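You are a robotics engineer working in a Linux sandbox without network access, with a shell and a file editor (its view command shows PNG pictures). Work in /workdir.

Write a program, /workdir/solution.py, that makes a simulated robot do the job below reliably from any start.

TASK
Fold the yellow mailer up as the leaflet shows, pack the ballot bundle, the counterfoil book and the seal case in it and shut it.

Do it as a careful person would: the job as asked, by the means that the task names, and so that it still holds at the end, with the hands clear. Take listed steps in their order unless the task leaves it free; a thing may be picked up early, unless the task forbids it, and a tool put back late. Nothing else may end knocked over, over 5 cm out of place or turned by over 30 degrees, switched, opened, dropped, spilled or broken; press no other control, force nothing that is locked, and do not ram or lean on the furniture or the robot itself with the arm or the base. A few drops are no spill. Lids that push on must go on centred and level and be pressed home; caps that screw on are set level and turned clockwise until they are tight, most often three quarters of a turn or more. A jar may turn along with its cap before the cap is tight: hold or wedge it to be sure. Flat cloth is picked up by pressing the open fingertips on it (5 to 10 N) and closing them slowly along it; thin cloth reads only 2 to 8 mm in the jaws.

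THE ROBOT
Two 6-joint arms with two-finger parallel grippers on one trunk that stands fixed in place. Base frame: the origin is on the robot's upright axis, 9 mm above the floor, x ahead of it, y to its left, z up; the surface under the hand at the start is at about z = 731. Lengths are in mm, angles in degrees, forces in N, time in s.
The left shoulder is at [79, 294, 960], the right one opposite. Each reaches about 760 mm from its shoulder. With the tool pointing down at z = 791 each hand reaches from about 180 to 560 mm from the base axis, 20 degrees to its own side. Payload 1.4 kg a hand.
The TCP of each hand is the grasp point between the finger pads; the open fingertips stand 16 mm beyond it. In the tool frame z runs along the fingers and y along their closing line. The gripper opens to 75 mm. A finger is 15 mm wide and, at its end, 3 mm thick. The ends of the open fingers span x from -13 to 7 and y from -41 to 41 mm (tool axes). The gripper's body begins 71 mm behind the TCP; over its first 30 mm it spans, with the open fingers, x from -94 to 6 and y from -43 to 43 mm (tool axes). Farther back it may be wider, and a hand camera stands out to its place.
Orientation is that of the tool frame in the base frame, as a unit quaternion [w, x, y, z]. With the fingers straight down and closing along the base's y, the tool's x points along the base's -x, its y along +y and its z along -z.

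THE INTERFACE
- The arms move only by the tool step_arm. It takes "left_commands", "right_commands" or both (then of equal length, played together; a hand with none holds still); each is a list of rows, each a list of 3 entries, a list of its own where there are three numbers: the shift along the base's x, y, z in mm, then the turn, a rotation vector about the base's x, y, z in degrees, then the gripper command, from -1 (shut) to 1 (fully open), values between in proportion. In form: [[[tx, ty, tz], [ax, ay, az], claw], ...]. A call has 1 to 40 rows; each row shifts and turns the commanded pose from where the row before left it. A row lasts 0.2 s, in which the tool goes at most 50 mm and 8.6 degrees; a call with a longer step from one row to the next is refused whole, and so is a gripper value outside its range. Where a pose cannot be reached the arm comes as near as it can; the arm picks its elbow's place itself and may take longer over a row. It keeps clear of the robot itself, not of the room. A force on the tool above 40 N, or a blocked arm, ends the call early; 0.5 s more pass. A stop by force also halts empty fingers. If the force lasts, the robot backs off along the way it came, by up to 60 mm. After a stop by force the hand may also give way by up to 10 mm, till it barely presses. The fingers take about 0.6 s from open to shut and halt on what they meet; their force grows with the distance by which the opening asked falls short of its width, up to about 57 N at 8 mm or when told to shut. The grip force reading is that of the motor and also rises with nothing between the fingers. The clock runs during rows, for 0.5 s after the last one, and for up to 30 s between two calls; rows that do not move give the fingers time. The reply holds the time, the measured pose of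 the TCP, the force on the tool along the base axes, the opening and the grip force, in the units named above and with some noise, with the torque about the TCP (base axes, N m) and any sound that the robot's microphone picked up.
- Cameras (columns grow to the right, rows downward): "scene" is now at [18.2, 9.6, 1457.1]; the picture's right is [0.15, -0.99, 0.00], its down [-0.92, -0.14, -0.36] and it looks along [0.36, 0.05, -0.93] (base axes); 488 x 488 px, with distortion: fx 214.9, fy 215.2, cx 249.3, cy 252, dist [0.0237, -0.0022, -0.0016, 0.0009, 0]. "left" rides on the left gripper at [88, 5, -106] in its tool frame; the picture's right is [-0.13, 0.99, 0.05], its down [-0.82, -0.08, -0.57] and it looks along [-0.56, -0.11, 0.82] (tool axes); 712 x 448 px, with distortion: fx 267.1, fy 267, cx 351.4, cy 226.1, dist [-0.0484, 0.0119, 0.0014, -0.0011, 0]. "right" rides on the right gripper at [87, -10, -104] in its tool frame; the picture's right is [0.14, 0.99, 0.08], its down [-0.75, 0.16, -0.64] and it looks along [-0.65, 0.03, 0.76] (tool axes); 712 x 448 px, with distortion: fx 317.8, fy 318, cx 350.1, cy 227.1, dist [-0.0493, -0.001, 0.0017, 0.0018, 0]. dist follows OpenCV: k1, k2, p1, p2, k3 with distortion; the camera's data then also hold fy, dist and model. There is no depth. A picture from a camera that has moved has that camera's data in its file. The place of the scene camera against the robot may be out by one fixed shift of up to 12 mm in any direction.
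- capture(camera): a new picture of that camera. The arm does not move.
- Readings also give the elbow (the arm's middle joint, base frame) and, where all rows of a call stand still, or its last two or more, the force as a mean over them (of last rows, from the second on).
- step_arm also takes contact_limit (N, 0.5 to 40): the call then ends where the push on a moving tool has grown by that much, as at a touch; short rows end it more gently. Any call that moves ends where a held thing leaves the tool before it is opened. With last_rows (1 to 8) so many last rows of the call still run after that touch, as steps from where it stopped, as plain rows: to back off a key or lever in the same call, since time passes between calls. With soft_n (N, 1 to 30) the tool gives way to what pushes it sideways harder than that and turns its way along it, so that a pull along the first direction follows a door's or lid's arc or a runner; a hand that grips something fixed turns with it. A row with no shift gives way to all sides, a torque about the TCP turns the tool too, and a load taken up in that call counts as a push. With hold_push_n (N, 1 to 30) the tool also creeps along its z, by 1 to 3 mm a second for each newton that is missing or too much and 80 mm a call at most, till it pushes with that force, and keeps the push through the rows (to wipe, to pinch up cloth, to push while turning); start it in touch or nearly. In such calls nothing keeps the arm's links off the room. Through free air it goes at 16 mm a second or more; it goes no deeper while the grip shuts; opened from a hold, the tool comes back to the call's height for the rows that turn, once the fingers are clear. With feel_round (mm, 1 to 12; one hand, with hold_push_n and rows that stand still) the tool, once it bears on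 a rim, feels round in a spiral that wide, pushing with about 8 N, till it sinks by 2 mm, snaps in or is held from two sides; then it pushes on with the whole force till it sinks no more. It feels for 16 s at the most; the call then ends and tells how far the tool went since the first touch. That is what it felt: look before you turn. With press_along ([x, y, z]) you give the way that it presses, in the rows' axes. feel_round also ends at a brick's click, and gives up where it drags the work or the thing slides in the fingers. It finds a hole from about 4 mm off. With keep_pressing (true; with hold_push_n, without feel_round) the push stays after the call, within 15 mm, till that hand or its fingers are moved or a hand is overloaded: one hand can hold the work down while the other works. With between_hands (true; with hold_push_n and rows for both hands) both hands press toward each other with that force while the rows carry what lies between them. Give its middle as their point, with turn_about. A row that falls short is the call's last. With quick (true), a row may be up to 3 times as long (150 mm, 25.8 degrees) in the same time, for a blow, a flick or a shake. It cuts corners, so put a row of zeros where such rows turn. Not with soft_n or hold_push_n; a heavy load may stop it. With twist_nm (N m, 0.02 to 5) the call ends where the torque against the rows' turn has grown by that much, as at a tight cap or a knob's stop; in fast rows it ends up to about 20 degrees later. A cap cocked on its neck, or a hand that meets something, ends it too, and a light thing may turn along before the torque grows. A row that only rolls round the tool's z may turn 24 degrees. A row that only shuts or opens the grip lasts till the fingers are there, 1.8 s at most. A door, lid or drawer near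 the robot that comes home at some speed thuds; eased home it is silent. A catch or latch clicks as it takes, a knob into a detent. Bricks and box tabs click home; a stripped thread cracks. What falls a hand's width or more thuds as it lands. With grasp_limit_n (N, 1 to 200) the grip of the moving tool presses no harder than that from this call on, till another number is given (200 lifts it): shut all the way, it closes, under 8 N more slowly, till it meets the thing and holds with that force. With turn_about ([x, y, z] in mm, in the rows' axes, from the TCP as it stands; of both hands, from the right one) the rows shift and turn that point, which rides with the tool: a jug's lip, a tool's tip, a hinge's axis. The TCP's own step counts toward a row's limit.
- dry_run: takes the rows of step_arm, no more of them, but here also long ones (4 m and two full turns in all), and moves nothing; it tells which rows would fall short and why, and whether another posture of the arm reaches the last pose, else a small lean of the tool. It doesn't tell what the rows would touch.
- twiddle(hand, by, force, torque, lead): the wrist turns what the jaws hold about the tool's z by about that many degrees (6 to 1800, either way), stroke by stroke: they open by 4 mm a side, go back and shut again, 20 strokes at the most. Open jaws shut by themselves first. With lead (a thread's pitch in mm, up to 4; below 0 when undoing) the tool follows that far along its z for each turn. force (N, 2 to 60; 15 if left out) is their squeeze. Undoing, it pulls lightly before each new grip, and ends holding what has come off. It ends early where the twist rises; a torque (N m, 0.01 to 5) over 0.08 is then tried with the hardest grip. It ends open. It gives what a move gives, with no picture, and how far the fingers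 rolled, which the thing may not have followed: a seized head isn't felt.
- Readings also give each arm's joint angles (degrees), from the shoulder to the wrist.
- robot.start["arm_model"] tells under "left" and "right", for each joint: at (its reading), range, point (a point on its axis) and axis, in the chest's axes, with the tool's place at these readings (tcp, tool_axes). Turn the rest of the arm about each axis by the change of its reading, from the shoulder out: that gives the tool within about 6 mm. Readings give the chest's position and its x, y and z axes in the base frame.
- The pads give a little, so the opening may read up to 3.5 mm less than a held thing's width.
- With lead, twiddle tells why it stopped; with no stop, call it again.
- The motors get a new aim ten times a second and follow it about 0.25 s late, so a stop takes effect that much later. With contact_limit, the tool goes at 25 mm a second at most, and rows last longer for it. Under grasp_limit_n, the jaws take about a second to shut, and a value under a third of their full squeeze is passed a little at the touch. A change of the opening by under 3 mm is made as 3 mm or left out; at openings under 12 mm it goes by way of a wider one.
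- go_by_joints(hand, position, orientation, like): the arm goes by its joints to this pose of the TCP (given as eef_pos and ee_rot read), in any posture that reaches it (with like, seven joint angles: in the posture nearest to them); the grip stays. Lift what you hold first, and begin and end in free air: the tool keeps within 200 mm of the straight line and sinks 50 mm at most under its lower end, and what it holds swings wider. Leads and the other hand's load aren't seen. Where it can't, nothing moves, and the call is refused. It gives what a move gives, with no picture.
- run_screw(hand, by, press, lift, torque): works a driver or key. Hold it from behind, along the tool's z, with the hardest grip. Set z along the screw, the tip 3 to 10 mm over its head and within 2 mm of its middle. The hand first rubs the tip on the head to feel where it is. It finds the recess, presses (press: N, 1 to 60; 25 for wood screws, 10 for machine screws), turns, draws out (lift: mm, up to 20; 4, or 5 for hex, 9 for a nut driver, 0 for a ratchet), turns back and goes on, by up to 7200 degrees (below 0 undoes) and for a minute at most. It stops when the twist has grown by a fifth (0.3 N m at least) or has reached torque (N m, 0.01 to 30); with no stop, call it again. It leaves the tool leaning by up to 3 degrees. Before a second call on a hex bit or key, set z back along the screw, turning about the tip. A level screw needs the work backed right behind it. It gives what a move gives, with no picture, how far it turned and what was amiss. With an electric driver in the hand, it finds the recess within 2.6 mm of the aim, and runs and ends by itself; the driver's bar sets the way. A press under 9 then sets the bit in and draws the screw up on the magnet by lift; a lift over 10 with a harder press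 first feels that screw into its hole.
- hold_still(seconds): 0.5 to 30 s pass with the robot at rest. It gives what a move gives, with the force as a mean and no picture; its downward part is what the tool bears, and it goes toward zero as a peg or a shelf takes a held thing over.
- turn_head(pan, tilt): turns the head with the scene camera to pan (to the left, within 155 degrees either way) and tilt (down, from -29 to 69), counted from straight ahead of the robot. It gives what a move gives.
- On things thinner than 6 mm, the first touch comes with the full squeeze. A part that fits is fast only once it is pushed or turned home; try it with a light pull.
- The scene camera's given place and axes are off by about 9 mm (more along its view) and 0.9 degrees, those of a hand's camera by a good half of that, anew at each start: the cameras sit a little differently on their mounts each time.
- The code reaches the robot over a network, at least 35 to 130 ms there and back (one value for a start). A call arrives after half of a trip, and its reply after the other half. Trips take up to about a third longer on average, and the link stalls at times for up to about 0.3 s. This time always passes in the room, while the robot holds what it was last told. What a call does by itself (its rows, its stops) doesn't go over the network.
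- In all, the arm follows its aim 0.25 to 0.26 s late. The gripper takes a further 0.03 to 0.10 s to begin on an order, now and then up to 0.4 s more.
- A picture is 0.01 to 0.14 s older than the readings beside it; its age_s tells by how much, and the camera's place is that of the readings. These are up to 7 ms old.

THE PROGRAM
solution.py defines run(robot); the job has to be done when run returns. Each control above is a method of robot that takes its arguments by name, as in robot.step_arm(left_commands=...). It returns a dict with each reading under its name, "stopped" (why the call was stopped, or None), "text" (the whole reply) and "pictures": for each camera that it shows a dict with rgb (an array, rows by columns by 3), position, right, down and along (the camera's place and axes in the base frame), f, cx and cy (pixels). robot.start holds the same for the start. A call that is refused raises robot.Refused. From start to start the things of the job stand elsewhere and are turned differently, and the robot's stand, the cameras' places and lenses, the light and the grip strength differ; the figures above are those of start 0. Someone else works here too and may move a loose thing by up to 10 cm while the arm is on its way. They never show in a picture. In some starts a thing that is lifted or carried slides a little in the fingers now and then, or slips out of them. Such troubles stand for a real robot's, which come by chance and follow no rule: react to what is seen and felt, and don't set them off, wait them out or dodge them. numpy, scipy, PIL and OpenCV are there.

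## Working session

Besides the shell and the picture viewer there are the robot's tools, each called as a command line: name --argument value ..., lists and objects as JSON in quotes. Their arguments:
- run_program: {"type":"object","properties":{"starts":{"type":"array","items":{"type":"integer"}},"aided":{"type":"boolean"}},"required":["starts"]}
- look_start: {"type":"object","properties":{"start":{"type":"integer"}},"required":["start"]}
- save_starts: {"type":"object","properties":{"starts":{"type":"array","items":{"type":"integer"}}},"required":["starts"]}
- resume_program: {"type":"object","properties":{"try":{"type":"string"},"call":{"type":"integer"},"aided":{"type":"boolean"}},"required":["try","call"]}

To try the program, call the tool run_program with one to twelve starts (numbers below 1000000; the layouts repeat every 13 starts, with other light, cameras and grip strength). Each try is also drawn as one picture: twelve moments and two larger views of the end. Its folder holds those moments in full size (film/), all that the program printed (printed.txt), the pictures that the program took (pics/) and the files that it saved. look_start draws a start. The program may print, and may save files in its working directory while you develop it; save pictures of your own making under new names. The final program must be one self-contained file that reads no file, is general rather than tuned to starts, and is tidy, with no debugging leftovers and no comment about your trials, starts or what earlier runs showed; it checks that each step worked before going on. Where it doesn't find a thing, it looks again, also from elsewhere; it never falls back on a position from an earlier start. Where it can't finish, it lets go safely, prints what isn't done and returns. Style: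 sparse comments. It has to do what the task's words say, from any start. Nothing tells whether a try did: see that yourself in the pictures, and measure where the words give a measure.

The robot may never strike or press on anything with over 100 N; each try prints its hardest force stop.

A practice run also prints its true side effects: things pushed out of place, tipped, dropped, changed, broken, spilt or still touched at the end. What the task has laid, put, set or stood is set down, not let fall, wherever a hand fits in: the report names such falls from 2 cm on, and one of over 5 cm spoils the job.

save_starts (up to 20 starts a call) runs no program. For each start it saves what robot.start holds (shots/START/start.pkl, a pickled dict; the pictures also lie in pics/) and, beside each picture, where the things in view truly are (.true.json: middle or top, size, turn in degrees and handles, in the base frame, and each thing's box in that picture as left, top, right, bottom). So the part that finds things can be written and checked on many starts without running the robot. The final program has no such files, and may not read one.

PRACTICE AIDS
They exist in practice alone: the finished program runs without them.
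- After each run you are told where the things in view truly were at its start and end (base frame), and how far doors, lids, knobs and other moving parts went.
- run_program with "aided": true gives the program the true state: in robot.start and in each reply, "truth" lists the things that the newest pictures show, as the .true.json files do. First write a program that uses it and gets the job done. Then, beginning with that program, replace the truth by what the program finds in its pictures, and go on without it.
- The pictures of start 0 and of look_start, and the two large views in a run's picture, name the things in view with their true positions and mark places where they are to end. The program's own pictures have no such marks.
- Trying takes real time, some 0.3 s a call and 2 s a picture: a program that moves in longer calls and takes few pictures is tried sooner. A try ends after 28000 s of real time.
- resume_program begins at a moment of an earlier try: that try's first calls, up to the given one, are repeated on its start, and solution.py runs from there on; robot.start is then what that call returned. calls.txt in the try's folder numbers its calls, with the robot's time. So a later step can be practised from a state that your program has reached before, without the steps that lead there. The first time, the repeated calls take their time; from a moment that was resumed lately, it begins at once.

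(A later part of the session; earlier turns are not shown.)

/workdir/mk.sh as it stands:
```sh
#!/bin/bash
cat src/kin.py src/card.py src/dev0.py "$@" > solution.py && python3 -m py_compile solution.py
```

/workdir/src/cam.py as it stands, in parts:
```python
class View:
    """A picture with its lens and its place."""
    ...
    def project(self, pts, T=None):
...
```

```bash
cd /workdir && cat fake.py; cat tmp/fitlib.py; cat tmp/fit3.py; cat tmp/clear.py; cat sheet.py last.sh lid.sh crop.py
```

```text
# offline check of solution.py: reach, self-collision and table clearance with an ideal robot
import sys,pickle,numpy as np
from scipy.spatial import cKDTree
exec(open('solution.py').read())
def edges(lo,hi,n=7):
    P=[];c=np.array([lo,hi],float)
    for ax in range(3):
        for i in(0,1):
            for j in(0,1):
                p=np.zeros((n,3));p[:,ax]=np.linspace(c[0,ax],c[1,ax],n);p[:,(ax+1)%3]=c[i,(ax+1)%3];p[:,(ax+2)%3]=c[j,(ax+2)%3];P.append(p)
    return np.vstack(P)
def cloud(p):
    bx0,bx1,by,bz0,bz1,fy,fx,fz,cx0,cx1,cy,cz0,cz1,mr,mz,ty=p
    P=[edges([bx0,-by,bz0],[bx1,by,bz1]),edges([cx0,-cy,cz0],[cx1,cy,cz1],4),edges([-44-mr,-mr,-101],[-44+mr,mr,mz]),np.linspace([0,0,-110],[88,0,-110],6)]
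    for s in(1,-1): P+=[np.linspace([3,s*ty,16],[6,s*fy,fz],8),np.linspace([-7,s*ty,16],[fx,s*fy,fz],8),np.linspace([6,s*fy,fz],[fx,s*fy,fz],6)]
    return np.vstack(P)
CL=cloud([-104,6,54,-63,-117,76,-95,-59,63,104,22,-99,-138,28,-225,45]);TREE=cKDTree(CL)
REAL=np.vstack([edges([-94,-45,-71],[6,45,-101]),edges([65,-22,-90],[105,22,-130])])
def plate(T):
    P=apply(T,CL);dx=P[:,0]-152;dz=np.maximum(800-P[:,2],P[:,2]-850)
    return (np.hypot(np.maximum(dx,0),np.maximum(dz,0))+np.minimum(np.maximum(dx,dz),0)).min()
def hands(A,B): return TREE.query(apply(inv(A)@B,CL))[0].min()-5
class Fake:
    Refused=ValueError
    def __init__(s,n=0):
        s.start=pickle.load(open(f'shots/{n}/start.pkl','rb'));s.T={h:reading(s.start,h) for h in SIDE};s.n=0;s.t=0
    def reply(s):
        r=dict(s.start,stopped=None,text='',truth=[],t=s.t);s.n+=1
        for h in SIDE:
            x,y,z,w=Rotation.from_matrix(s.T[h][:3,:3]).as_quat();r[h+'_ee_rot']=[w,x,y,z];r[h+'_eef_pos']=s.T[h][:3,3].copy()
        return r
    def step_arm(s,left_commands=None,right_commands=None,**kw):
        C={'left':left_commands,'right':right_commands};W={}
        for i in range(len(left_commands or right_commands)):
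            s.t+=.2
            for h in SIDE:
                if C[h]:
                    s.T[h]=pose(s.T[h][:3,3]+C[h][i][0],rot(C[h][i][1])@s.T[h][:3,:3])
                    for k,v in((h+' plate',plate(s.T[h])),(h+' table',apply(s.T[h],REAL)[:,2].min()-731)): W[k]=min(W.get(k,999),v)
            W['hands']=min(W.get('hands',999),hands(*s.T.values()))
        s.t+=.5
        w={k:round(v) for k,v in W.items() if v<12}
        if w and s.n>=FROM: print('call',s.n+1,w)
        return s.reply()
    def hold_still(s,seconds): s.t+=seconds;return s.reply()
    def __getattr__(s,k): return lambda **kw:s.reply()
if __name__=='__main__':
    exec(open('tmp/clear.py').read())
    FROM=int(sys.argv[1]) if len(sys.argv)>1 else 0
    def FAKE(b,h,steps):
        if len(b.log)<FROM: return
        W={}
        for A in steps[1:]:
            for k,d in clearance(inv(b.B)@A.T,A.grip,b.fold,b.busy,10).items():
                flat=abs(folded(np.eye(4),b.fold)[k.split('/')[1]][2,2])>.999
                if not(flat and k.startswith(('tip','finger'))): W[k]=min(W.get(k,99),round(d))
        if W: print('call',len(b.log),h,W)
    Bot.save=lambda s:None;Bot.err=lambda s,h:vec(0,0,6)
    f=Fake();run(f);print('\n'.join(l for l in _out if '!!' in l));print('time',round(f.t),'calls',f.n)
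exec(open('src/kin.py').read());exec(open('src/cam.py').read());exec(open('src/dev0.py').read())
HALF=[(-129,0),(-132,7.5),(-139.5,10.5),(-139.5,105),(-138,105),(-136,143),(-123,165),(-71,165),(-68.5,162),None,(-66.5,166),(-66.5,181.3),(-62.5,181.3),(-62,258),(62,258),(62.5,181.3),(66.5,181.3),(66.5,166),None,(68.5,162),(71,165),(123,165),(136,143),(137.5,115),None,(146,115),(156,131),(173,147),(195,160),(240,160),(263,97),(269.3,97),(269.3,92),(318,91),(330,85),(335,73),(335,0)]
def samples(step=4):
    P,N=[],[]
    for a,b in zip(HALF,HALF[1:]):
        if a is None or b is None: continue
        a,b=vec(*a),vec(*b);n=int(np.linalg.norm(b-a)/step)
        if n<2: continue
        t=unit(b-a)
        for k in range(n): 
            p=a+(b-a)*(k+.5)/n
            if p[1]>255 and 18<abs(p[0])<50: continue
            for s in (1,-1): P.append([p[0],s*p[1],1.5]);N.append([-t[1],s*t[0],0])
    for s in(1,-1):
        for u in (24,29,34,39,44):
            for su in (1,-1):
                P+= [[u*su,s*99.3,1.5],[u*su,s*103.7,1.5]];N+=[[0,s,0],[0,-s,0]]
    return np.array(P),np.array(N)
def hand_mask(v,T,opening,grow=12):
    m=np.zeros(v.rgb.shape[:2],np.uint8);o=opening/2
    for s in(1,-1):
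        pts=[(x,s*y,z) for xs,t,z in(((-8,4),3,16),((-35,7),8,-22),((-62,9),27,-68)) for x in xs for y in(o,o+t)]
        cv2.fillConvexPoly(m,cv2.convexHull(v.project(apply(T,pts)).astype(np.int32)),1)
    pts=[(x,y,z) for x in(-94,8) for y in(-o-27,o+27) for z in(-60,-110)]
    cv2.fillConvexPoly(m,cv2.convexHull(v.project(apply(T,pts)).astype(np.int32)),1)
    return cv2.dilate(m,cv2.getStructuringElement(cv2.MORPH_ELLIPSE,(2*grow+1,)*2))>0
def feature(rgb):
    f=cv2.GaussianBlur(rgb.astype(np.float32),(0,0),.7)
    return np.maximum(f[...,1]-f[...,2],0)+15
def samp(im,px): return cv2.remap(im,px[...,0].astype(np.float32),px[...,1].astype(np.float32),cv2.INTER_LINEAR,borderValue=np.nan)
def matches(v,F,T,P,N,rng):
    a=v.project(P,T);t=v.project(P+np.cross(N,[0,0,1]),T)-a;n=np.c_[-t[:,1],t[:,0]];n/=np.linalg.norm(n,axis=1)[:,None]
    n*=np.sign(np.sum(n*(v.project(P+N,T)-a),1))[:,None]
    d=np.arange(-rng-2,rng+2.01,.5)
    S=samp(F,a[:,None]+n[:,None]*d[:,None])
    G=(S[:,:-4]-S[:,4:]);ok=np.isfinite(S[:,len(d)//2]);G=np.nan_to_num(G/np.nanmax(np.nan_to_num(S,nan=1),1)[:,None]);d=d[2:-2]
    k=np.argmax((G*np.exp(-.5*(d/rng)**2))[:,1:-1],1)+1;i=np.arange(len(k))
    k=np.clip(k+(G[i,k+1]>G[i,k])-(G[i,k-1]>G[i,k])*1,1,len(d)-2)
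    g0,g1,g2=G[i,k-1],G[i,k],G[i,k+1]
    ok&=(g1>.15)&(g1>=g0)&(g1>=g2)&(g0>0)&(g2>0)&(apply(inv(T),P)[:,2]>30)
    off=d[k]+.25*(g0-g2)/np.minimum(g0-2*g1+g2,-1e-6)
    return ok,a+n*off[:,None],n
def fit(v,mask,B,T):
    P,N=samples();P=apply(B,P);N=N@B[:3,:3].T
    F=feature(v.rgb);F[mask]=np.nan
    T0=T.copy();x=np.zeros(6)
    mk=lambda x:T0@pose(x[:3],rot(x[3:]))
    for rng in(30,24,16,10,6,4,2.5,2,2):
        ok,m,n=matches(v,F,mk(x),P,N,rng)
        sc=rng/4
        def res(x):
            r=np.sum((v.project(P[ok],mk(x))-m[ok])*n[ok],1)/sc
            return np.r_[np.sign(r)*np.sqrt(np.log1p(r*r)),x/vec(10,10,10,3,3,3)]
        x=least_squares(res,x,max_nfev=15).x
    r=np.sum((v.project(P[ok],mk(x))-m[ok])*n[ok],1)
    return mk(x),ok.sum(),np.sqrt(np.mean(r*r))
exec(open('tmp/fitlib.py').read())
D=pickle.load(open('tmp/D2.pkl','rb'))
np.set_printoptions(precision=2)
for run in('004_start0','004_start13'):
  for h in SIDE:
    E=[d for d in D if d[0]==run and d[2]==h and d[6]>100]
    def res(x):
        R=[]
        for _,i,_,Tt,Tc,T,n,r in E:
            q=inverse(Tt,SIDE[h])[0];M=inv(Tt)@Tc
            M=pose(x[6:9])@M@pose(R=rot(x[9:12]))
            A=forward(q+x[:6],SIDE[h]);Bq=T@inv(M)
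            R+=[Bq[:3,3]-A[:3,3],rotvec(Bq[:3,:3]@A[:3,:3].T)*2]
        return np.r_[np.concatenate(R),x/vec(3,3,3,3,3,3,4,4,4,.5,.5,.5)*.5]
    s=least_squares(res,np.zeros(12));print(run,h,s.x);print(s.fun[:-12].reshape(-1,6)/[1,1,1,2,2,2])
def hand_cloud(grip):
    parts={}
    F=[]
    for z in np.arange(16,-63,-4.):
        x0=np.interp(-z,[-16,25,42,52],[-7,-45,-70,-98]);t=np.interp(-z,[-16,50],[3,25]);i=np.interp(-z,[-16,50],[0,4])
        for s in(1,-1):
            for x in np.linspace(x0,5,max(2,int((5-x0)/5))): F+=[(x,s*(grip/2+i),z),(x,s*(grip/2+t),z)]
            for y in np.linspace(i,t,5): F+=[(x0,s*(grip/2+y),z),(5,s*(grip/2+y),z)]
    F=np.array(F);parts['tip']=F[F[:,2]>0];parts['finger']=F[F[:,2]<=0]
    def box(lo,hi):
        g=np.stack(np.meshgrid(*[np.linspace(a,b,max(2,int((b-a)/5))) for a,b in zip(lo,hi)]),-1).reshape(-1,3)
        return g[(np.isclose(g,lo)|np.isclose(g,hi)).any(1)]
    parts['plate']=box([-96,-43,-80],[6,43,-62])
    parts['motor']=np.array([(-44+30*cos(a),30*sin(a),z) for a in range(0,360,15) for z in range(-200,-80,8)])
    parts['cam']=np.vstack([box([78,-22,-135],[112,22,-100]),box([-14,-10,-122],[80,10,-112])])
    return parts
_hc={}
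def panel_dist(P,poly):
    a=poly[:,:2];d=np.roll(a,-1,0)-a;w=P[:,None,:2]-a
    t=np.clip((w*d).sum(-1)/(d*d).sum(-1),0,1);e=np.linalg.norm(w-t[...,None]*d,axis=-1).min(1)
    cross=((a[:,1]>P[:,None,1])!=((a+d)[:,1]>P[:,None,1]))&(w[...,0]<d[:,0]*w[...,1]/np.where(d[:,1]==0,1,d[:,1]))
    return np.hypot(np.where(cross.sum(1)%2==1,0,e),P[:,2])-1.5
def clearance(T,grip,angles,skip=(),under=12):
    g=int(round(grip/5)*5)
    if g not in _hc: _hc[g]=hand_cloud(g)
    out={}
    for n,F in folded(np.eye(4),angles).items():
        if n in skip: continue
        M=inv(F)@T@pose(-TIP)
        for k,C in _hc[g].items():
            P=apply(M,C);P=P[abs(P[:,2])<under+2]
            if len(P):
                d=panel_dist(P,PANELS[n][3]).min()
                if d<under: out[k+'/'+n]=d
    return out
import sys,pickle,numpy as np,cv2,glob
# usage: sheet.py run [cols] [scale] [from] [to] [cams]
def rundir(a): 
    return a if '/' in a else sorted(glob.glob(f'runs/{a}*'))[-1]
d=rundir(sys.argv[1]); L=pickle.load(open(d+'/log.pkl','rb'))
cols=int(sys.argv[2]) if len(sys.argv)>2 else 4; sc=float(sys.argv[3]) if len(sys.argv)>3 else .6
a=int(sys.argv[4]) if len(sys.argv)>4 else 1; z=int(sys.argv[5]) if len(sys.argv)>5 else 99999
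cams=sys.argv[6] if len(sys.argv)>6 else 'lrs'
ims=[]
for i,e in enumerate(L):
    if a<=i<=z:
        for c,p in e['reply'].get('pictures',{}).items():
            if c[0] not in cams: continue
            im=p['rgb']
            if c=='scene': im=cv2.resize(im[95:284,94:394],(712,448),interpolation=cv2.INTER_CUBIC)
            else: im=im[::-1,::-1]
            im=(255*(im/255.)**0.7).astype(np.uint8)
            im=cv2.resize(im,None,fx=sc,fy=sc,interpolation=cv2.INTER_AREA if sc<1 else cv2.INTER_CUBIC)
            cv2.putText(im,f"{i} {c[0]} {e['tag']}",(4,14),0,.5,(0,255,255),1);ims.append(im)
while len(ims)%cols: ims.append(ims[0]*0)
W=np.vstack([np.hstack(ims[i:i+cols]) for i in range(0,len(ims),cols)])
cv2.imwrite('tmp/a.png',W[...,::-1]);print(d,W.shape)
#!/bin/bash
d=$(ls -dt runs/*/ | head -1); echo $d; cat $d/out.txt | cut -c1-${1:-220}
#!/bin/bash
./last.sh 400 | sed -E 's/ (fw|bw|[lr](be|fe|iw|ow|wt))=[-0-9]+//g'
import sys,pickle,numpy as np,cv2,glob
# usage: crop.py run scale idx:x0,y0,x1,y1 ...   (coordinates in the turned picture)
d=sorted(glob.glob(f'runs/{sys.argv[1]}*'))[-1]; L=pickle.load(open(d+'/log.pkl','rb'));sc=float(sys.argv[2]);ims=[]
for a in sys.argv[3:]:
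    i,_,r=a.partition(':'); c,p=list(L[int(i)]['reply']['pictures'].items())[0]; im=p['rgb'] if c=='scene' else p['rgb'][::-1,::-1]
    if r: x0,y0,x1,y1=map(int,r.split(','));im=im[y0:y1,x0:x1]
    im=(255*(im/255.)**0.7).astype(np.uint8)
    ims.append(cv2.resize(im,None,fx=sc,fy=sc,interpolation=cv2.INTER_CUBIC))
H=max(i.shape[0] for i in ims)
cv2.imwrite('tmp/a.png',np.hstack([np.pad(i,((0,H-i.shape[0]),(0,4),(0,0))) for i in ims])[...,::-1])
```

```bash
cd /workdir && cat runs/068_start0/out.txt; ls runs/068_start0; ls shots shots/0 shots/0/pics; cat shots/0/pics/*scene*.true.json | head -120
```

```text
-- 16
220  r[ 131.9 -272.6    0. ] e[-4.  -2.4 -5. ] F[-1 -1  3] box[0 0 0] y0 t0 lfe=90 liw=99 llw=19 low=90 lwt=81 riw=93 rlw=1 row=90 rwt=87
221 (45.6, 16.7) r[ 134.9 -273.3   -0.3] e[-1.  -3.2 -5.3] F[-1  0  1] box[0 0 0] y0 t0 lfe=90 liw=99 llw=19 low=90 lwt=81 riw=93 rlw=1 row=90 rwt=87
224  r[ -3.5 -42.5   5.5] e[-4.5 -4.5 -2. ] F[-2 -2  5] box[0 1 0] y0 t0 bw=90 fw=89 lfe=90 liw=99 low=90 lwt=81 riw=93 rlw=1 row=90 rwt=87
counterfoil book (array([ -3. , -45. ,   9.3]), 0.0)
232  l[-132.2  388.8    2.7] e[-4.  -1.2 -2.3] F[0 0 1] box[0 1 0] y0 t0 bw=90 fw=89 liw=99 low=90 rfe=90 riw=93 rlw=1 row=90 rwt=87
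233 (47.8, 14.7) l[-133.8  389.8    1.5] e[-5.6 -0.2 -3.5] F[0 0 1] box[0 1 0] y0 t0 bw=90 fw=89 liw=99 low=90 rfe=90 riw=93 rlw=1 row=90 rwt=87
236  l[-1.1 39.5  4.9] e[-2.1  1.5 -2.6] F[0 0 2] box[0 1 0] y0 t0 bw=90 fw=89 liw=99 llw=19 low=90 lwt=81 rfe=90 riw=93 row=90 rwt=87
seal case (array([ 6. , 40. ,  9.3]), -2.0)
248  l[115.1 337.3   3.9] e[-2.5  0.3 -1.1] F[0 0 1] box[ 1 -2  0] y0 t0 fw=89 liw=99 llw=19 low=90 lwt=81 rfe=90 riw=93 rlw=1 row=90 rwt=87
249 (53.5, 15.2) l[113.5 337.7   0.7] e[-4.   0.7 -4.3] F[-2  0  0] box[ 1 -2  0] y0 t0 fw=89 liw=99 llw=19 low=90 lwt=81 rfe=90 riw=93 rlw=1 row=90 rwt=87
252  l[-2.7  3.1  7.5] e[-3.7  3.1  0. ] F[-1  1  2] box[ 1 -2  0] y0 t0 bw=90 fw=89 liw=99 low=90 lwt=81 rfe=90 riw=93 rlw=1 row=90 rwt=87
ballot bundle (array([-3. ,  4. ,  9.3]), 180.0)
258 == mark t=534 box[ 1 -2  0] y0 t0 fw=89 lfe=90 liw=99 llw=19 low=90 lwt=81 rfe=90 riw=93 rlw=1 row=90 rwt=87
-- 17
263 ((0, 0, 0), 69.6) l[102.6 142.  138.2] e[-1.8  0.5 -1.8] F[ 3  0 -2] box[ 0 -4  0] y0 t0 bw=90 fw=89 llw=19 low=90 lwt=81 rfe=90 riw=94 rlw=1 row=90 rwt=87
264 ((25, 1.2, 7), 69.6) l[ 75.8 137.9 138.1] e[-1.5 -0.1 -1.9] F[3 1 0] box[ 0 -4  0] y0 t0 bw=90 fw=89 liw=99 llw=30 low=90 lwt=81 rfe=90 riw=94 rlw=1 row=90 rwt=87
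265 ((50, 2.4, 4), 69.6) l[ 61.3 126.5 138. ] e[-2.1  0.2 -1.9] F[3 2 0] box[ 0 -4  0] y0 t0 fw=89 liw=99 llw=51 low=90 lwt=81 lid=3 rfe=90 riw=94 rlw=1 row=90 rwt=87
266 ((75, 2.7, 0), 69.6) l[ 55.7 107.8 140.2] e[-1.1 -0.8  0.3] F[3 4 0] box[ 0 -4  0] y0 t0 fw=89 liw=99 llw=74 low=90 lwt=81 lid=4 rfe=90 riw=94 rlw=1 row=90 rwt=87
267 ((95, 2.8, 0), 69.8) l[ 50.3  89.9 139.9] e[-4.1 -2.5 -0.1] F[ 2  3 -1] box[ 0 -4  0] y0 t0 fw=89 liw=99 llw=97 low=90 lwt=81 lid=1 rfe=90 riw=94 row=90 rwt=87
268 ((120, 2.8, 0), 55.0) l[ 45.5  69.7 141.9] e[-5.7 -3.6  1.9] F[ 0  1 -1] box[ 0 -4  0] y0 t0 fw=89 liw=99 llw=119 low=90 lwt=81 lid=-2 rfe=90 riw=94 row=90 rwt=87
269 ((150, 2.8, 0), 38.9) l[ 53.6  54.8 142.2] e[-2.8 -1.2  2.2] F[-1  2  0] box[ 0 -4  0] y0 t0 fw=89 liw=99 llw=139 low=90 lwt=81 lid=-3 rfe=90 riw=94 row=90 rwt=87
270 ((175, 2.8, 0), 24.2) l[ 60.9  50.7 140.5] e[-4.   0.9  0.5] F[-5  0  1] box[ 0 -4  0] y0 t0 bw=89 fw=89 liw=99 llw=155 lwt=81 lid=-2 rfe=90 riw=94 row=90 rwt=87
271  box[ 0 -3  0] y0 t0 bw=90 fw=89 liw=99 llw=170 lwt=81 rfe=90 riw=94 row=90 rwt=87
273  box[ 0 -3  0] y0 t0 bw=90 fw=89 lfe=90 llw=91 lwt=81 lid=-1 rfe=90 riw=94 rlw=1 row=90 rwt=87
275 == mark t=566 box[ 0 -3  0] y0 t0 bw=90 fw=89 llw=91 lwt=81 lid=-1 rbe=90 rfe=90 riw=94 rlw=1 row=90 rwt=87
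-- 18
279 2.6 l[-70.2  56.8  37.9] e[-3.7  1.8 -4.1] F[-1  0  4] box[-2  0  0] y1 t0 bw=90 fw=90 lfe=90 liw=99 llw=91 low=90 lwt=81 lid=-1 rfe=90 rlw=1 rwt=86
281 ((0, 0, 0), 69.6) r[ 102.5 -144.2  132.6] e[-1.9 -2.7 -7.4] F[ 4 -1  0] box[-2  0  0] y1 t0 bw=90 fw=90 lfe=90 liw=99 llw=91 low=90 lwt=81 lid=1 rbe=90 rlw=3 rwt=86
282 ((25, 1.2, 7), 69.4) r[  78.1 -140.6  134.2] e[ 0.8 -2.7 -5.8] F[ 5 -2  0] box[-3 -1  1] y0 t1 fw=91 lfe=90 liw=99 llw=91 low=90 lwt=81 rbe=90 riw=94 rlw=13 row=90 rwt=86
283 ((50, 2.4, 4), 69.4) r[  63.9 -132.8  132.4] e[ 0.6 -6.6 -7.5] F[ 5 -4 -1] box[-4 -1  1] y0 t1 fw=91 lfe=90 liw=99 llw=91 low=90 lwt=81 rbe=90 riw=94 rlw=32 row=90 rwt=86
284 ((75, 2.7, 0), 69.6) r[  54.8 -110.5  133.8] e[-2.  -1.9 -6.1] F[ 1 -3  1] box[-4 -1  0] y0 t0 fw=90 lfe=90 liw=99 low=90 lwt=81 lid=4 rbe=90 riw=94 rlw=79 row=90 rwt=86
285 ((95, 2.8, 0), 69.6) r[ 49.2 -91.6 134.3] e[-5.2  0.8 -5.7] F[ 0 -2  1] box[-3 -1  0] y0 t0 fw=90 lfe=90 liw=99 low=90 lwt=81 rbe=90 riw=94 rlw=103 row=90 rwt=86
286 ((120, 2.8, 0), 53.8) r[ 44.2 -71.6 134.2] e[-7.1  1.7 -5.8] F[ 3 -2  0] box[-3 -1  0] y0 t0 fw=90 lfe=90 liw=99 low=90 lwt=81 lid=-1 rbe=90 riw=94 rlw=123 row=90 rwt=86
287 ((150, 2.8, 0), 31.9) r[ 52.2 -58.7 134.8] e[-4.1 -2.7 -5.2] F[-3 -2  1] box[-3  0  0] y1 t0 fw=90 lfe=90 liw=99 low=90 lwt=81 lid=-1 rbe=90 riw=94 rlw=146 rwt=86
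288 ((175, 2.8, 0), 10.6) r[ 61.5 -53.2 133.5] e[-3.4 -3.5 -6.5] F[ 0 -1  0] box[-3  0  0] y1 t0 bw=90 fw=90 lfe=90 liw=99 low=90 lwt=81 rbe=90 rlw=171 rwt=86
289  box[-3  0  0] y1 t0 bw=90 fw=90 lfe=90 liw=99 low=90 lwt=81 rbe=90 rlw=171 rwt=86
291  box[-3  0  0] y1 t0 bw=90 fw=90 lfe=90 liw=99 llw=91 low=90 lwt=81 lid=-1 rfe=90 rlw=95 rwt=86
293 == mark t=603 box[-3  0  0] y1 t0 bw=90 fw=90 lbe=90 lfe=90 liw=99 llw=91 low=90 lwt=81 lid=-1 rlw=95 rwt=86
-- 19
295 2.2 r[ 64.7 -39.9 229.1] e[-1.8  0.1 -9.1] F[-1 -1  3] box[-3 -1  0] y0 t0 bw=90 fw=90 lbe=90 lfe=90 liw=99 llw=91 low=90 lwt=81 lid=2 rlw=94 tf=-2
296 (-3, 50, 0, 2) r[ 47.4 -40.8 227.6] e[ 0.4 -0.8  1. ] F[0 2 1] box[-3 -1  0] y1 t0 bw=90 fw=90 lbe=90 lfe=90 liw=99 llw=91 low=90 lwt=81 lid=3 rlw=94 tf=45
297 (-12, 85, 0, 2.5) r[ 61.3 -41.3 213.3] e[ 2.3 -1.3  3.4] F[-1  1  3] box[-3 -1  0] y1 t0 bw=87 fw=90 lbe=90 lfe=90 liw=99 llw=91 low=90 lwt=81 lid=-4 rlw=94 tf=81
298 (-24, 108, 0, 3) r[ 83.7 -42.6 201.3] e[ 0.4 -2.6  6.5] F[-4 -1  4] box[-3 -1  0] y1 t0 bw=85 fw=90 lbe=90 lfe=90 liw=99 low=90 lwt=81 lid=-11 rlw=93 rwt=86 tf=102
301  box[-3 -2  0] y1 t0 bw=90 fw=90 lbe=90 lfe=90 liw=99 llw=91 low=90 lwt=81 rlw=93 rwt=86 tf=41
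302  r[ 84.2 -42.1 238.6] e[-3.7 -2.1 -9.4] F[-1  0 -1] box[-3 -2  0] y1 t0 bw=90 fw=90 lbe=90 lfe=90 liw=99 llw=91 low=90 lwt=81 lid=1 rlw=93 tf=41
303 (45, 70.1) r[ 73.  -41.9 235.8] e[ 3.3 -1.9 -1.7] F[ 4 -1  1] box[-3 -2  0] y1 t0 bw=90 fw=90 lbe=90 lfe=90 liw=99 llw=91 low=90 lwt=81 lid=3 rlw=93 tf=44
  >> 304  ['the left forearm leant on something, up to 4 N']
304 (70, 70.1) r[ 72.8 -42.1 235.9] e[15.4 -2.1 15.4] F[ 4 -1  7] box[-3 -2  0] y1 t0 bw=90 fw=90 lbe=90 lfe=90 liw=99 llw=91 low=90 lwt=81 lid=2 rlw=93 tf=46
  >> 305  ['the left forearm leant on something, up to 6 N']
305 (95, 69.8) r[ 84.6 -42.3 225.8] e[31.2 -2.3 25.8] F[ 3 -2 12] box[-3 -2  0] y1 t0 bw=90 fw=90 lbe=90 lfe=90 liw=99 llw=91 low=90 lwt=81 lid=-3 rlw=93 tf=67
  >> 306  ['the left forearm leant on something, up to 5 N']
306 (120, 49.9) r[ 71.1 -37.8 199.7] e[22.7  2.2 19.8] F[-2 -1 12] box[-3 -2  0] y1 t0 bw=89 fw=90 lbe=90 lfe=90 liw=99 llw=91 low=90 lwt=81 lid=5 rlw=93 tf=118
307 (132, 42.2) r[ 45.9 -42.4 160.3] e[ -3.9  -2.4 -11.3] F[0 0 3] box[-3 -2  0] y1 t0 fw=90 lbe=90 lfe=90 liw=99 llw=91 low=90 lwt=81 lid=3 rlw=93 rwt=86 tf=138
308  r[ 46.2 -42.6 160.1] e[ -3.7  -2.6 -11.5] F[0 0 3] box[-3 -2  0] y1 t0 bw=89 fw=90 llw=91 lwt=81 lid=3 rbe=90 riw=94 rlw=93 row=90 rwt=86 tf=138
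310 == mark t=638 box[-3 -2  0] y1 t0 bw=89 fw=90 llw=91 lwt=81 lid=3 rbe=90 riw=94 rlw=93 row=90 rwt=86 tf=138
-- 20
311 (15, 42.2) r[ 18.5 -45.7 154.1] e[ -2.4  -5.7 -11.5] F[4 1 1] box[-15  -6   0] y-1 t0 bw=91 fw=90 llw=90 lwt=81 lid=10 rbe=90 riw=94 rlw=93 row=90 rwt=86 tf=142
312 (30, 42.5) r[  0.4 -44.3 146. ] e[ 2.  -4.3 -4.6] F[4 2 1] box[-17  -6   0] y-1 t0 bw=91 fw=90 llw=90 lwt=81 lid=23 rbe=90 riw=94 rlw=93 row=90 rwt=86 tf=143
313 (45, 42.5) r[-16.1 -43.2 131.4] e[ 3.2 -3.2  1.1] F[1 0 3] box[-17  -6   0] y-1 t0 bw=91 fw=90 llw=90 lwt=81 lid=37 rbe=90 riw=94 rlw=93 row=90 rwt=86 tf=143
314 (58, 42.7) r[-29.6 -41.7 104.2] e[ 0.5 -1.7 -5.4] F[0 0 5] box[-17  -6   0] y0 t0 bw=91 fw=90 llw=90 lwt=81 lid=56 rbe=90 riw=94 rlw=93 row=90 rwt=86 tf=142
  >> 315  ['stopped in row 4 (right hand): the held thing left the tool; the commanded pose is now the measured one']
316 (70, 42.0) r[-35.8 -42.1  87.9] e[-0.2 -2.1 -0.7] F[-2  0  6] box[-16  -5   0] y0 t0 bw=91 fw=90 llw=90 lwt=81 lid=67 rbe=90 riw=94 rlw=93 row=90 rwt=86 tf=142
318 == mark t=648 box[-16  -5   0] y0 t0 bw=91 fw=90 liw=99 llw=90 lwt=81 lid=67 riw=94 rlw=93 row=90 rwt=86 tf=142
-- 21
320  l[-16.7  45.3  97.7] e[-4.   5.3 -6. ] F[-2  2  5] box[-16  -5   0] y0 t0 fw=90 liw=99 llw=90 low=90 lwt=81 lid=72 riw=94 rlw=93 row=90 rwt=86 tf=145
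321  l[-15.4  43.6  98.6] e[-2.7  3.6 -5.2] F[-1  0  2] box[-14  -7   0] y1 t0 fw=89 lbe=90 liw=99 llw=90 low=90 lwt=81 lid=71 riw=94 rlw=93 rwt=86 tf=103
324 (10, 4) l[-19.1  43.3  83.4] e[-2.3  3.3 -6.1] F[1 1 6] box[-14  -7   0] y1 t0 bw=91 fw=89 liw=99 llw=89 low=90 lwt=81 lid=83 rlw=93 row=90 rwt=86 tf=96
325 (0, 4) l[-20.   43.4  73.6] e[-1.5  3.4 -1.2] F[1 2 5] box[-14  -7   0] y1 t0 bw=91 fw=89 liw=99 llw=89 low=90 lwt=81 lid=91 rlw=93 row=90 rwt=86 tf=89
326 (0, 8) l[-20.   44.2  72.6] e[-1.5  4.2 -2.2] F[-1  1 11] box[-14  -7   0] y1 t0 bw=91 fw=89 liw=99 llw=89 low=90 lwt=81 lid=91 rlw=93 row=90 rwt=86 tf=89
327 (0, 12) l[-20.3  44.8  71.8] e[-1.8  4.8 -3. ] F[-1  2 15] box[-14  -7   0] y1 t0 bw=91 fw=89 liw=99 llw=89 low=90 lwt=81 lid=91 rlw=93 row=90 rwt=86 tf=89
329  l[-19.2  41.  142.7] e[-0.7  1.  -0.1] F[ 0  0 -2] box[-14  -7   0] y1 t0 bw=91 fw=89 liw=99 llw=89 low=90 lwt=81 lid=91 rfe=90 row=90 rwt=86 tf=89
334 == mark t=680 box[-14  -7   0] y1 t0 bw=91 fw=89 lfe=90 liw=99 low=90 lwt=81 lid=91 rfe=90 riw=94 rlw=93 row=90 rwt=86 tf=89
wall 345
calls.txt
film
film.png
log.pkl
marks.pkl
out.txt
pics
printed.txt
solution.py
shots:
0
1
10
11
12
13
14
15
16
17
18
19
2
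20
21
22
23
24
25
26
3
35
36
37
38
4
48
49
5
6
7
8
9

shots/0:
pics
start.pkl

shots/0/pics:
000_left.json
000_left.png
000_left.true.json
000_right.json
000_right.png
000_right.true.json
000_scene.json
000_scene.png
000_scene.true.json
{"time_s": 0.0, "things": [{"name": "yellow mailer", "centre": [376.0, -17.0, 733.0], "size": [216.0, 133.0, 3.0], "yaw": -98.0, "tilt": 0, "foot_top_z": [731.0, 734.0], "box": [239, 212, 303, 258]}, {"name": "ballot bundle", "centre": [529.0, 334.0, 739.0], "size": [90.0, 54.0, 16.0], "yaw": 98.0, "tilt": 0, "foot_top_z": [731.0, 747.0], "box": [188, 189, 202, 196]}, {"name": "yellow mailer inside", "top": [380.0, -18.0, 734.0], "size": [172.0, 106.0], "yaw": -98.0}, {"name": "counterfoil book", "centre": [549.0, -268.0, 739.0], "size": [90.0, 46.0, 16.0], "yaw": 46.0, "tilt": 0, "foot_top_z": [731.0, 747.0], "box": [326, 192, 352, 215]}, {"name": "seal case", "centre": [283.0, 393.0, 739.0], "size": [75.0, 48.0, 16.0], "yaw": 85.0, "tilt": 0, "foot_top_z": [731.0, 747.0], "box": [146, 233, 171, 250]}, {"name": "yellow mailer left inner wall", "centre": [406.0, 205.0, 733.0], "handles": [[410.0, 233.0, 733.0]], "moves": "turns", "axis": [0.99, -0.13, 0.0], "pivot": [401.0, 169.0, 733.0], "now": 0.0, "shut_open": [90.0, 0.0], "box": [202, 206, 229, 237]}, {"name": "yellow mailer left wall top", "centre": [401.0, 166.0, 733.0], "moves": "turns", "axis": [0.99, -0.13, 0.0], "pivot": [400.0, 162.0, 733.0], "now": 0.0, "shut_open": [90.0, 0.0], "box": [219, 208, 231, 237]}, {"name": "yellow mailer left front ear", "centre": [294.0, 130.0, 733.0], "handles": [[301.0, 153.0, 733.0]], "moves": "turns", "axis": [0.99, -0.13, 0.0], "pivot": [288.0, 100.0, 733.0], "now": -0.0, "shut_open": [90.0, 0.0], "box": [220, 240, 240, 260]}, {"name": "yellow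 mailer left outer wall", "centre": [396.0, 126.0, 733.0], "moves": "turns", "axis": [0.99, -0.13, 0.0], "pivot": [391.0, 90.0, 733.0], "now": 0.0, "shut_open": [90.0, 0.0], "box": [220, 208, 249, 243]}, {"name": "yellow mailer left back ear", "centre": [495.0, 103.0, 733.0], "handles": [[494.0, 128.0, 733.0]], "moves": "turns", "axis": [0.99, -0.13, 0.0], "pivot": [493.0, 73.0, 733.0], "now": 0.0, "shut_open": [90.0, 0.0], "box": [235, 197, 254, 212]}, {"name": "yellow mailer front wall", "centre": [275.0, -4.0, 733.0], "moves": "turns", "axis": [0.13, 0.99, 0.0], "pivot": [311.0, -9.0, 733.0], "now": 0.0, "shut_open": [90.0, 0.0], "box": [234, 243, 295, 276]}, {"name": "yellow mailer right inner wall", "centre": [347.0, -240.0, 733.0], "handles": [[343.0, -268.0, 733.0]], "moves": "turns", "axis": [-0.99, 0.13, 0.0], "pivot": [352.0, -204.0, 733.0], "now": 0.0, "shut_open": [90.0, 0.0], "box": [318, 232, 343, 266]}, {"name": "yellow mailer right wall top", "centre": [352.0, -201.0, 733.0], "moves": "turns", "axis": [-0.99, 0.13, 0.0], "pivot": [353.0, -197.0, 733.0], "now": 0.0, "shut_open": [90.0, 0.0], "box": [316, 231, 324, 262]}, {"name": "yellow mailer back wall", "centre": [479.0, -31.0, 733.0], "moves": "turns", "axis": [-0.13, -0.99, 0.0], "pivot": [442.0, -26.0, 733.0], "now": 0.0, "shut_open": [90.0, 0.0], "box": [249, 198, 306, 225]}, {"name": "yellow mailer left lid wing", "centre": [596.0, 79.0, 733.0], "handles": [[613.0, 105.0, 733.0]], "moves": "turns", "axis": [0.99, -0.13, 0.0], "pivot": [590.0, 52.0, 733.0], "now": 0.0, "shut_open": [90.0, 0.0], "box": [245, 175, 264, 198]}, {"name": "yellow mailer right outer wall", "centre": [357.0, -161.0, 733.0], "moves": "turns", "axis": [-0.99, 0.13, 0.0], "pivot": [362.0, -125.0, 733.0], "now": -0.0, "shut_open":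 [90.0, 0.0], "box": [296, 226, 322, 263]}]}
```

View /workdir/start0/pics/000_scene.png

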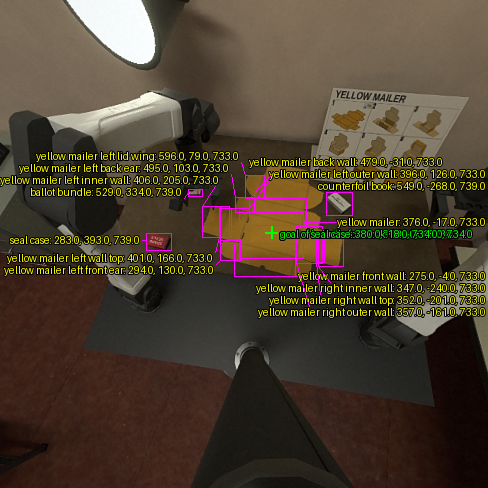

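```bash
cd /workdir && cat > tmp/top.py <<'E'
exec(open('src/kin.py').read());exec(open('src/cam.py').read());exec(open('src/card.py').read())
import pickle,json,sys
ims=[]
for n in map(int,sys.argv[1:]):
    S=pickle.load(open(f'shots/{n}/start.pkl','rb'));v=View(S['pictures']['scene'])
    T={t['name']:t for t in json.load(open(f'shots/{n}/pics/000_scene.true.json'))['things']}
    z=T['yellow mailer']['foot_top_z'][0]
    X,Y=np.meshgrid(np.arange(950,100,-3.),np.arange(750,-750,-3.),indexing='ij')
    px=v.project(np.stack([X,Y,X*0+z],-1)).astype(np.float32)
    im=cv2.remap(v.rgb,px[...,0],px[...,1],cv2.INTER_CUBIC);im=(255*(im/255.)**.7).astype(np.uint8)
    for x in range(200,1000,200): cv2.putText(im,str(x),(0,int((950-x)/3)),0,.35,(0,255,255))
    cv2.putText(im,str(n),(40,20),0,.7,(255,255,0),2);ims.append(im)
while len(ims)%3: ims.append(ims[0]*0)
cv2.imwrite('tmp/a.png',np.vstack([np.hstack(ims[i:i+3]) for i in range(0,len(ims),3)])[...,::-1])
E
python3 tmp/top.py 0 1 2 3 4 5 6 7 8 9 10 11 12 22 23
```

```text
(no output)
```

View /workdir/tmp/a.png

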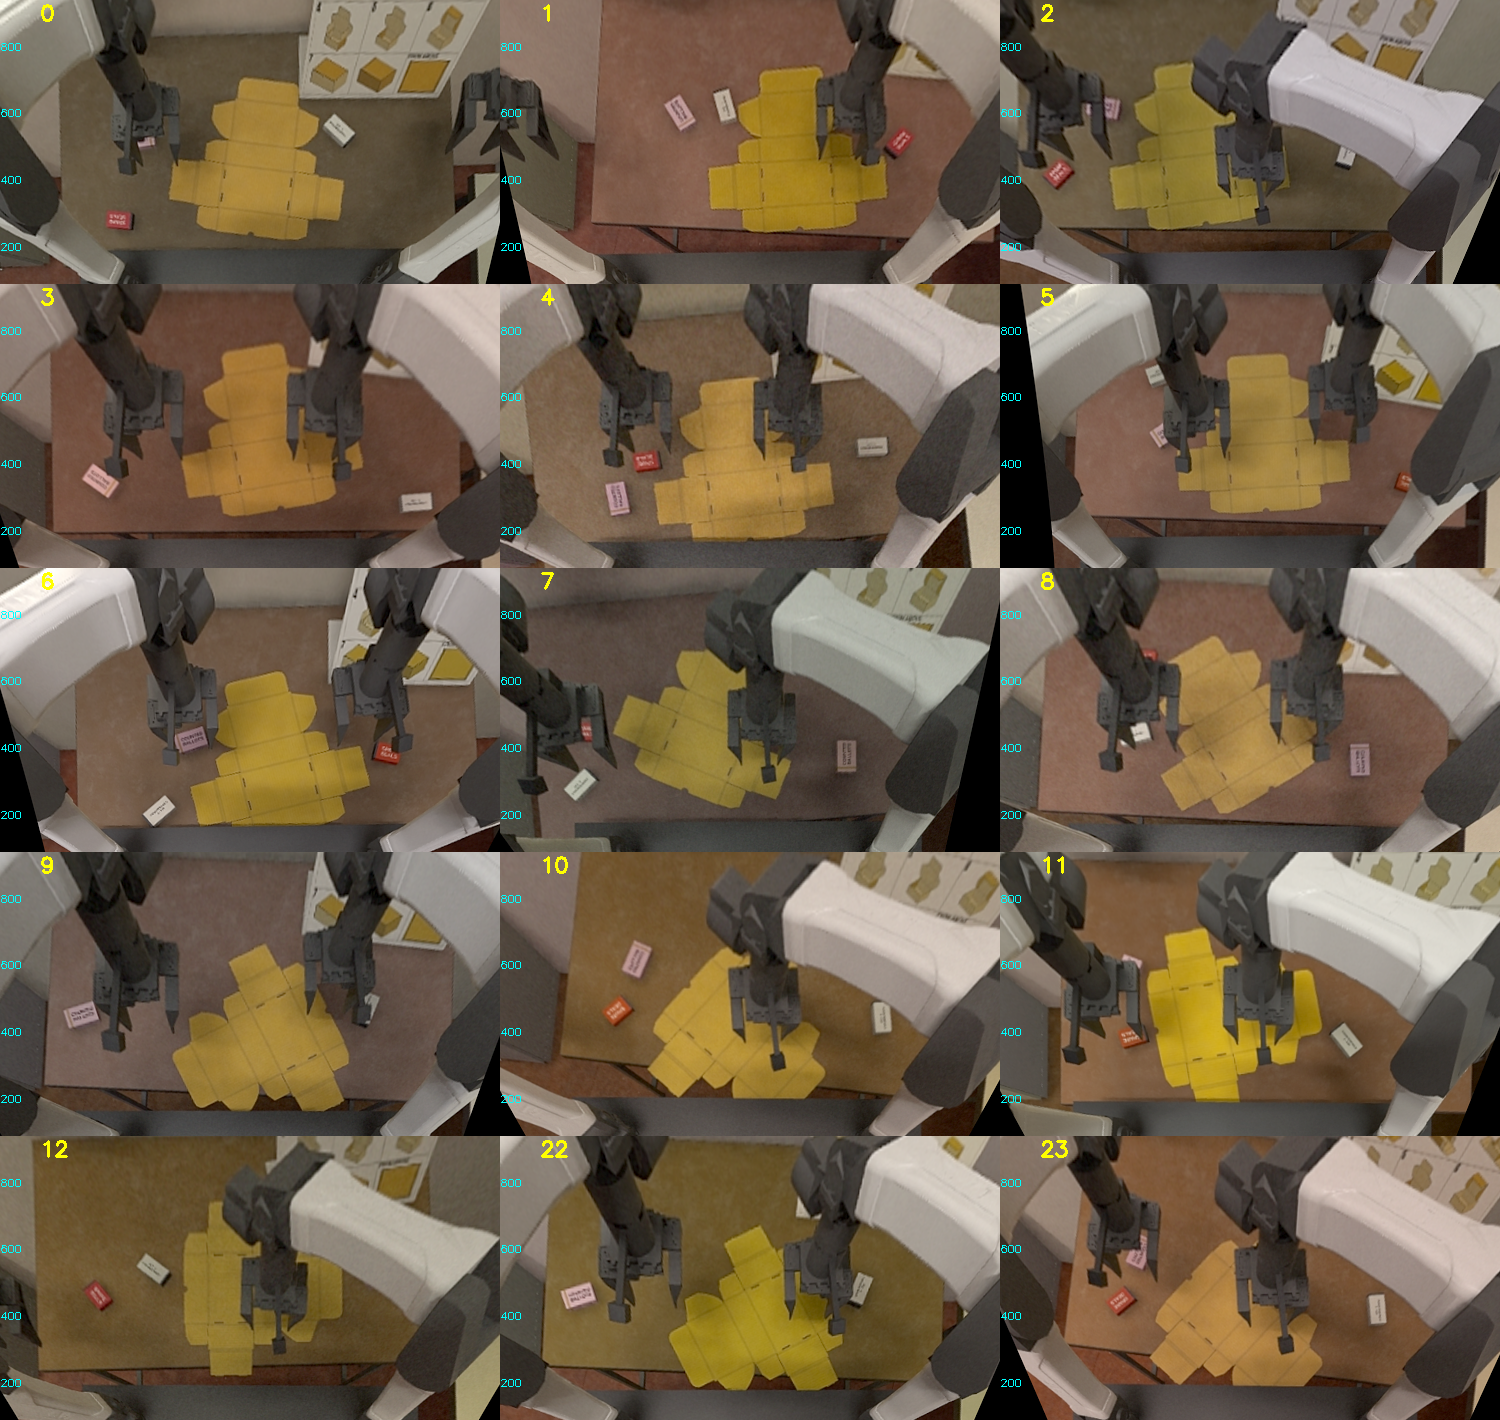

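```bash
cd /workdir && python3 - <<'E'
import pickle,glob
for d in sorted(glob.glob('runs/0[3-6]*')):
    try: L=pickle.load(open(d+'/log.pkl','rb'))
    except Exception as e: continue
    print(d,[(i,c[0]) for i,e in enumerate(L) if e['call']=='capture' for c in e['reply']['pictures']])
E
python3 sheet.py 068 3 0.7 217 999 lrs
```

```text
runs/030_start0 [(23, 's'), (33, 's'), (39, 's'), (40, 'r'), (43, 's')]
runs/031_start0 [(23, 's'), (33, 's'), (39, 's'), (40, 'r'), (43, 's')]
runs/032_start0 [(33, 'l'), (34, 'r'), (35, 's')]
runs/033_start0 [(44, 's'), (45, 'r'), (48, 's')]
runs/034_start0 [(44, 's'), (45, 'r'), (48, 's')]
runs/035_start13 [(2, 'l'), (4, 'l'), (6, 'l'), (8, 'l')]
runs/036_start13 [(2, 'l'), (4, 'l'), (6, 'l'), (8, 'l')]
runs/037_start0 [(69, 'l'), (70, 'r'), (71, 's')]
runs/038_start0 [(71, 'l'), (72, 'r'), (73, 's')]
runs/039_start0 [(67, 'l'), (68, 'r'), (69, 's')]
runs/040_start0 [(63, 'l'), (64, 'r'), (65, 's')]
runs/041_start0 [(68, 'l'), (69, 'r'), (79, 'r'), (82, 'l'), (83, 'r'), (84, 's')]
runs/042_start0 [(68, 'l'), (69, 'r'), (70, 's')]
runs/043_start0 [(68, 'l'), (69, 'r'), (70, 's')]
runs/044_start0 [(51, 'r'), (81, 'r'), (89, 'l'), (90, 'r'), (91, 's')]
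runs/045_start0 [(85, 'r'), (125, 'l'), (126, 'r'), (133, 'l'), (134, 'r')]
runs/046_start0 []
runs/047_start0 [(119, 'l'), (126, 'l'), (127, 'r'), (134, 'l'), (135, 'r')]
runs/048_start0 [(121, 'l'), (122, 'l'), (123, 'r'), (124, 's')]
runs/049_start0 [(118, 'l'), (126, 'l'), (127, 'r'), (134, 'l'), (135, 'r')]
runs/050_start0 [(126, 'l'), (127, 'r'), (134, 'l'), (135, 'r')]
runs/051_start0 []
runs/052_start0 [(122, 'l'), (130, 'l'), (131, 'r'), (138, 'l'), (139, 'r')]
runs/053_start0 [(138, 'l'), (139, 'r'), (146, 'l'), (147, 'r')]
runs/054_start0 [(149, 'l'), (150, 'r'), (152, 'l'), (153, 's')]
runs/055_start0 [(163, 'l'), (164, 'r')]
runs/056_start0 [(184, 'r')]
runs/057_start0 [(177, 'l'), (178, 'r'), (179, 's')]
runs/058_start0 [(185, 'r')]
runs/059_start0 []
runs/060_start0 []
runs/061_start0 [(219, 'r'), (228, 'r'), (231, 'l'), (240, 'l'), (247, 'l'), (256, 'l')]
runs/062_start0 [(219, 'r'), (228, 'r'), (231, 'l'), (240, 'l'), (247, 'l'), (256, 'l')]
runs/063_start0 [(265, 's'), (269, 's'), (272, 'l')]
runs/064_start0 [(263, 'l'), (264, 'r'), (265, 's')]
runs/065_start0 [(280, 'r'), (283, 'l'), (297, 'l'), (316, 'r')]
runs/066_start0 [(317, 'r'), (320, 'l'), (321, 'r'), (322, 's')]
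runs/067_start0 [(324, 'r'), (329, 'r'), (331, 'r'), (337, 'l'), (342, 'l'), (346, 'l')]
runs/068_start0 [(219, 'r'), (228, 'r'), (231, 'l'), (240, 'l'), (247, 'l'), (256, 'l'), (274, 'l'), (292, 'r'), (309, 'l'), (317, 'l'), (323, 'r'), (328, 'r'), (332, 'l'), (333, 's')]
runs/068_start0 (1570, 1494, 3)
```

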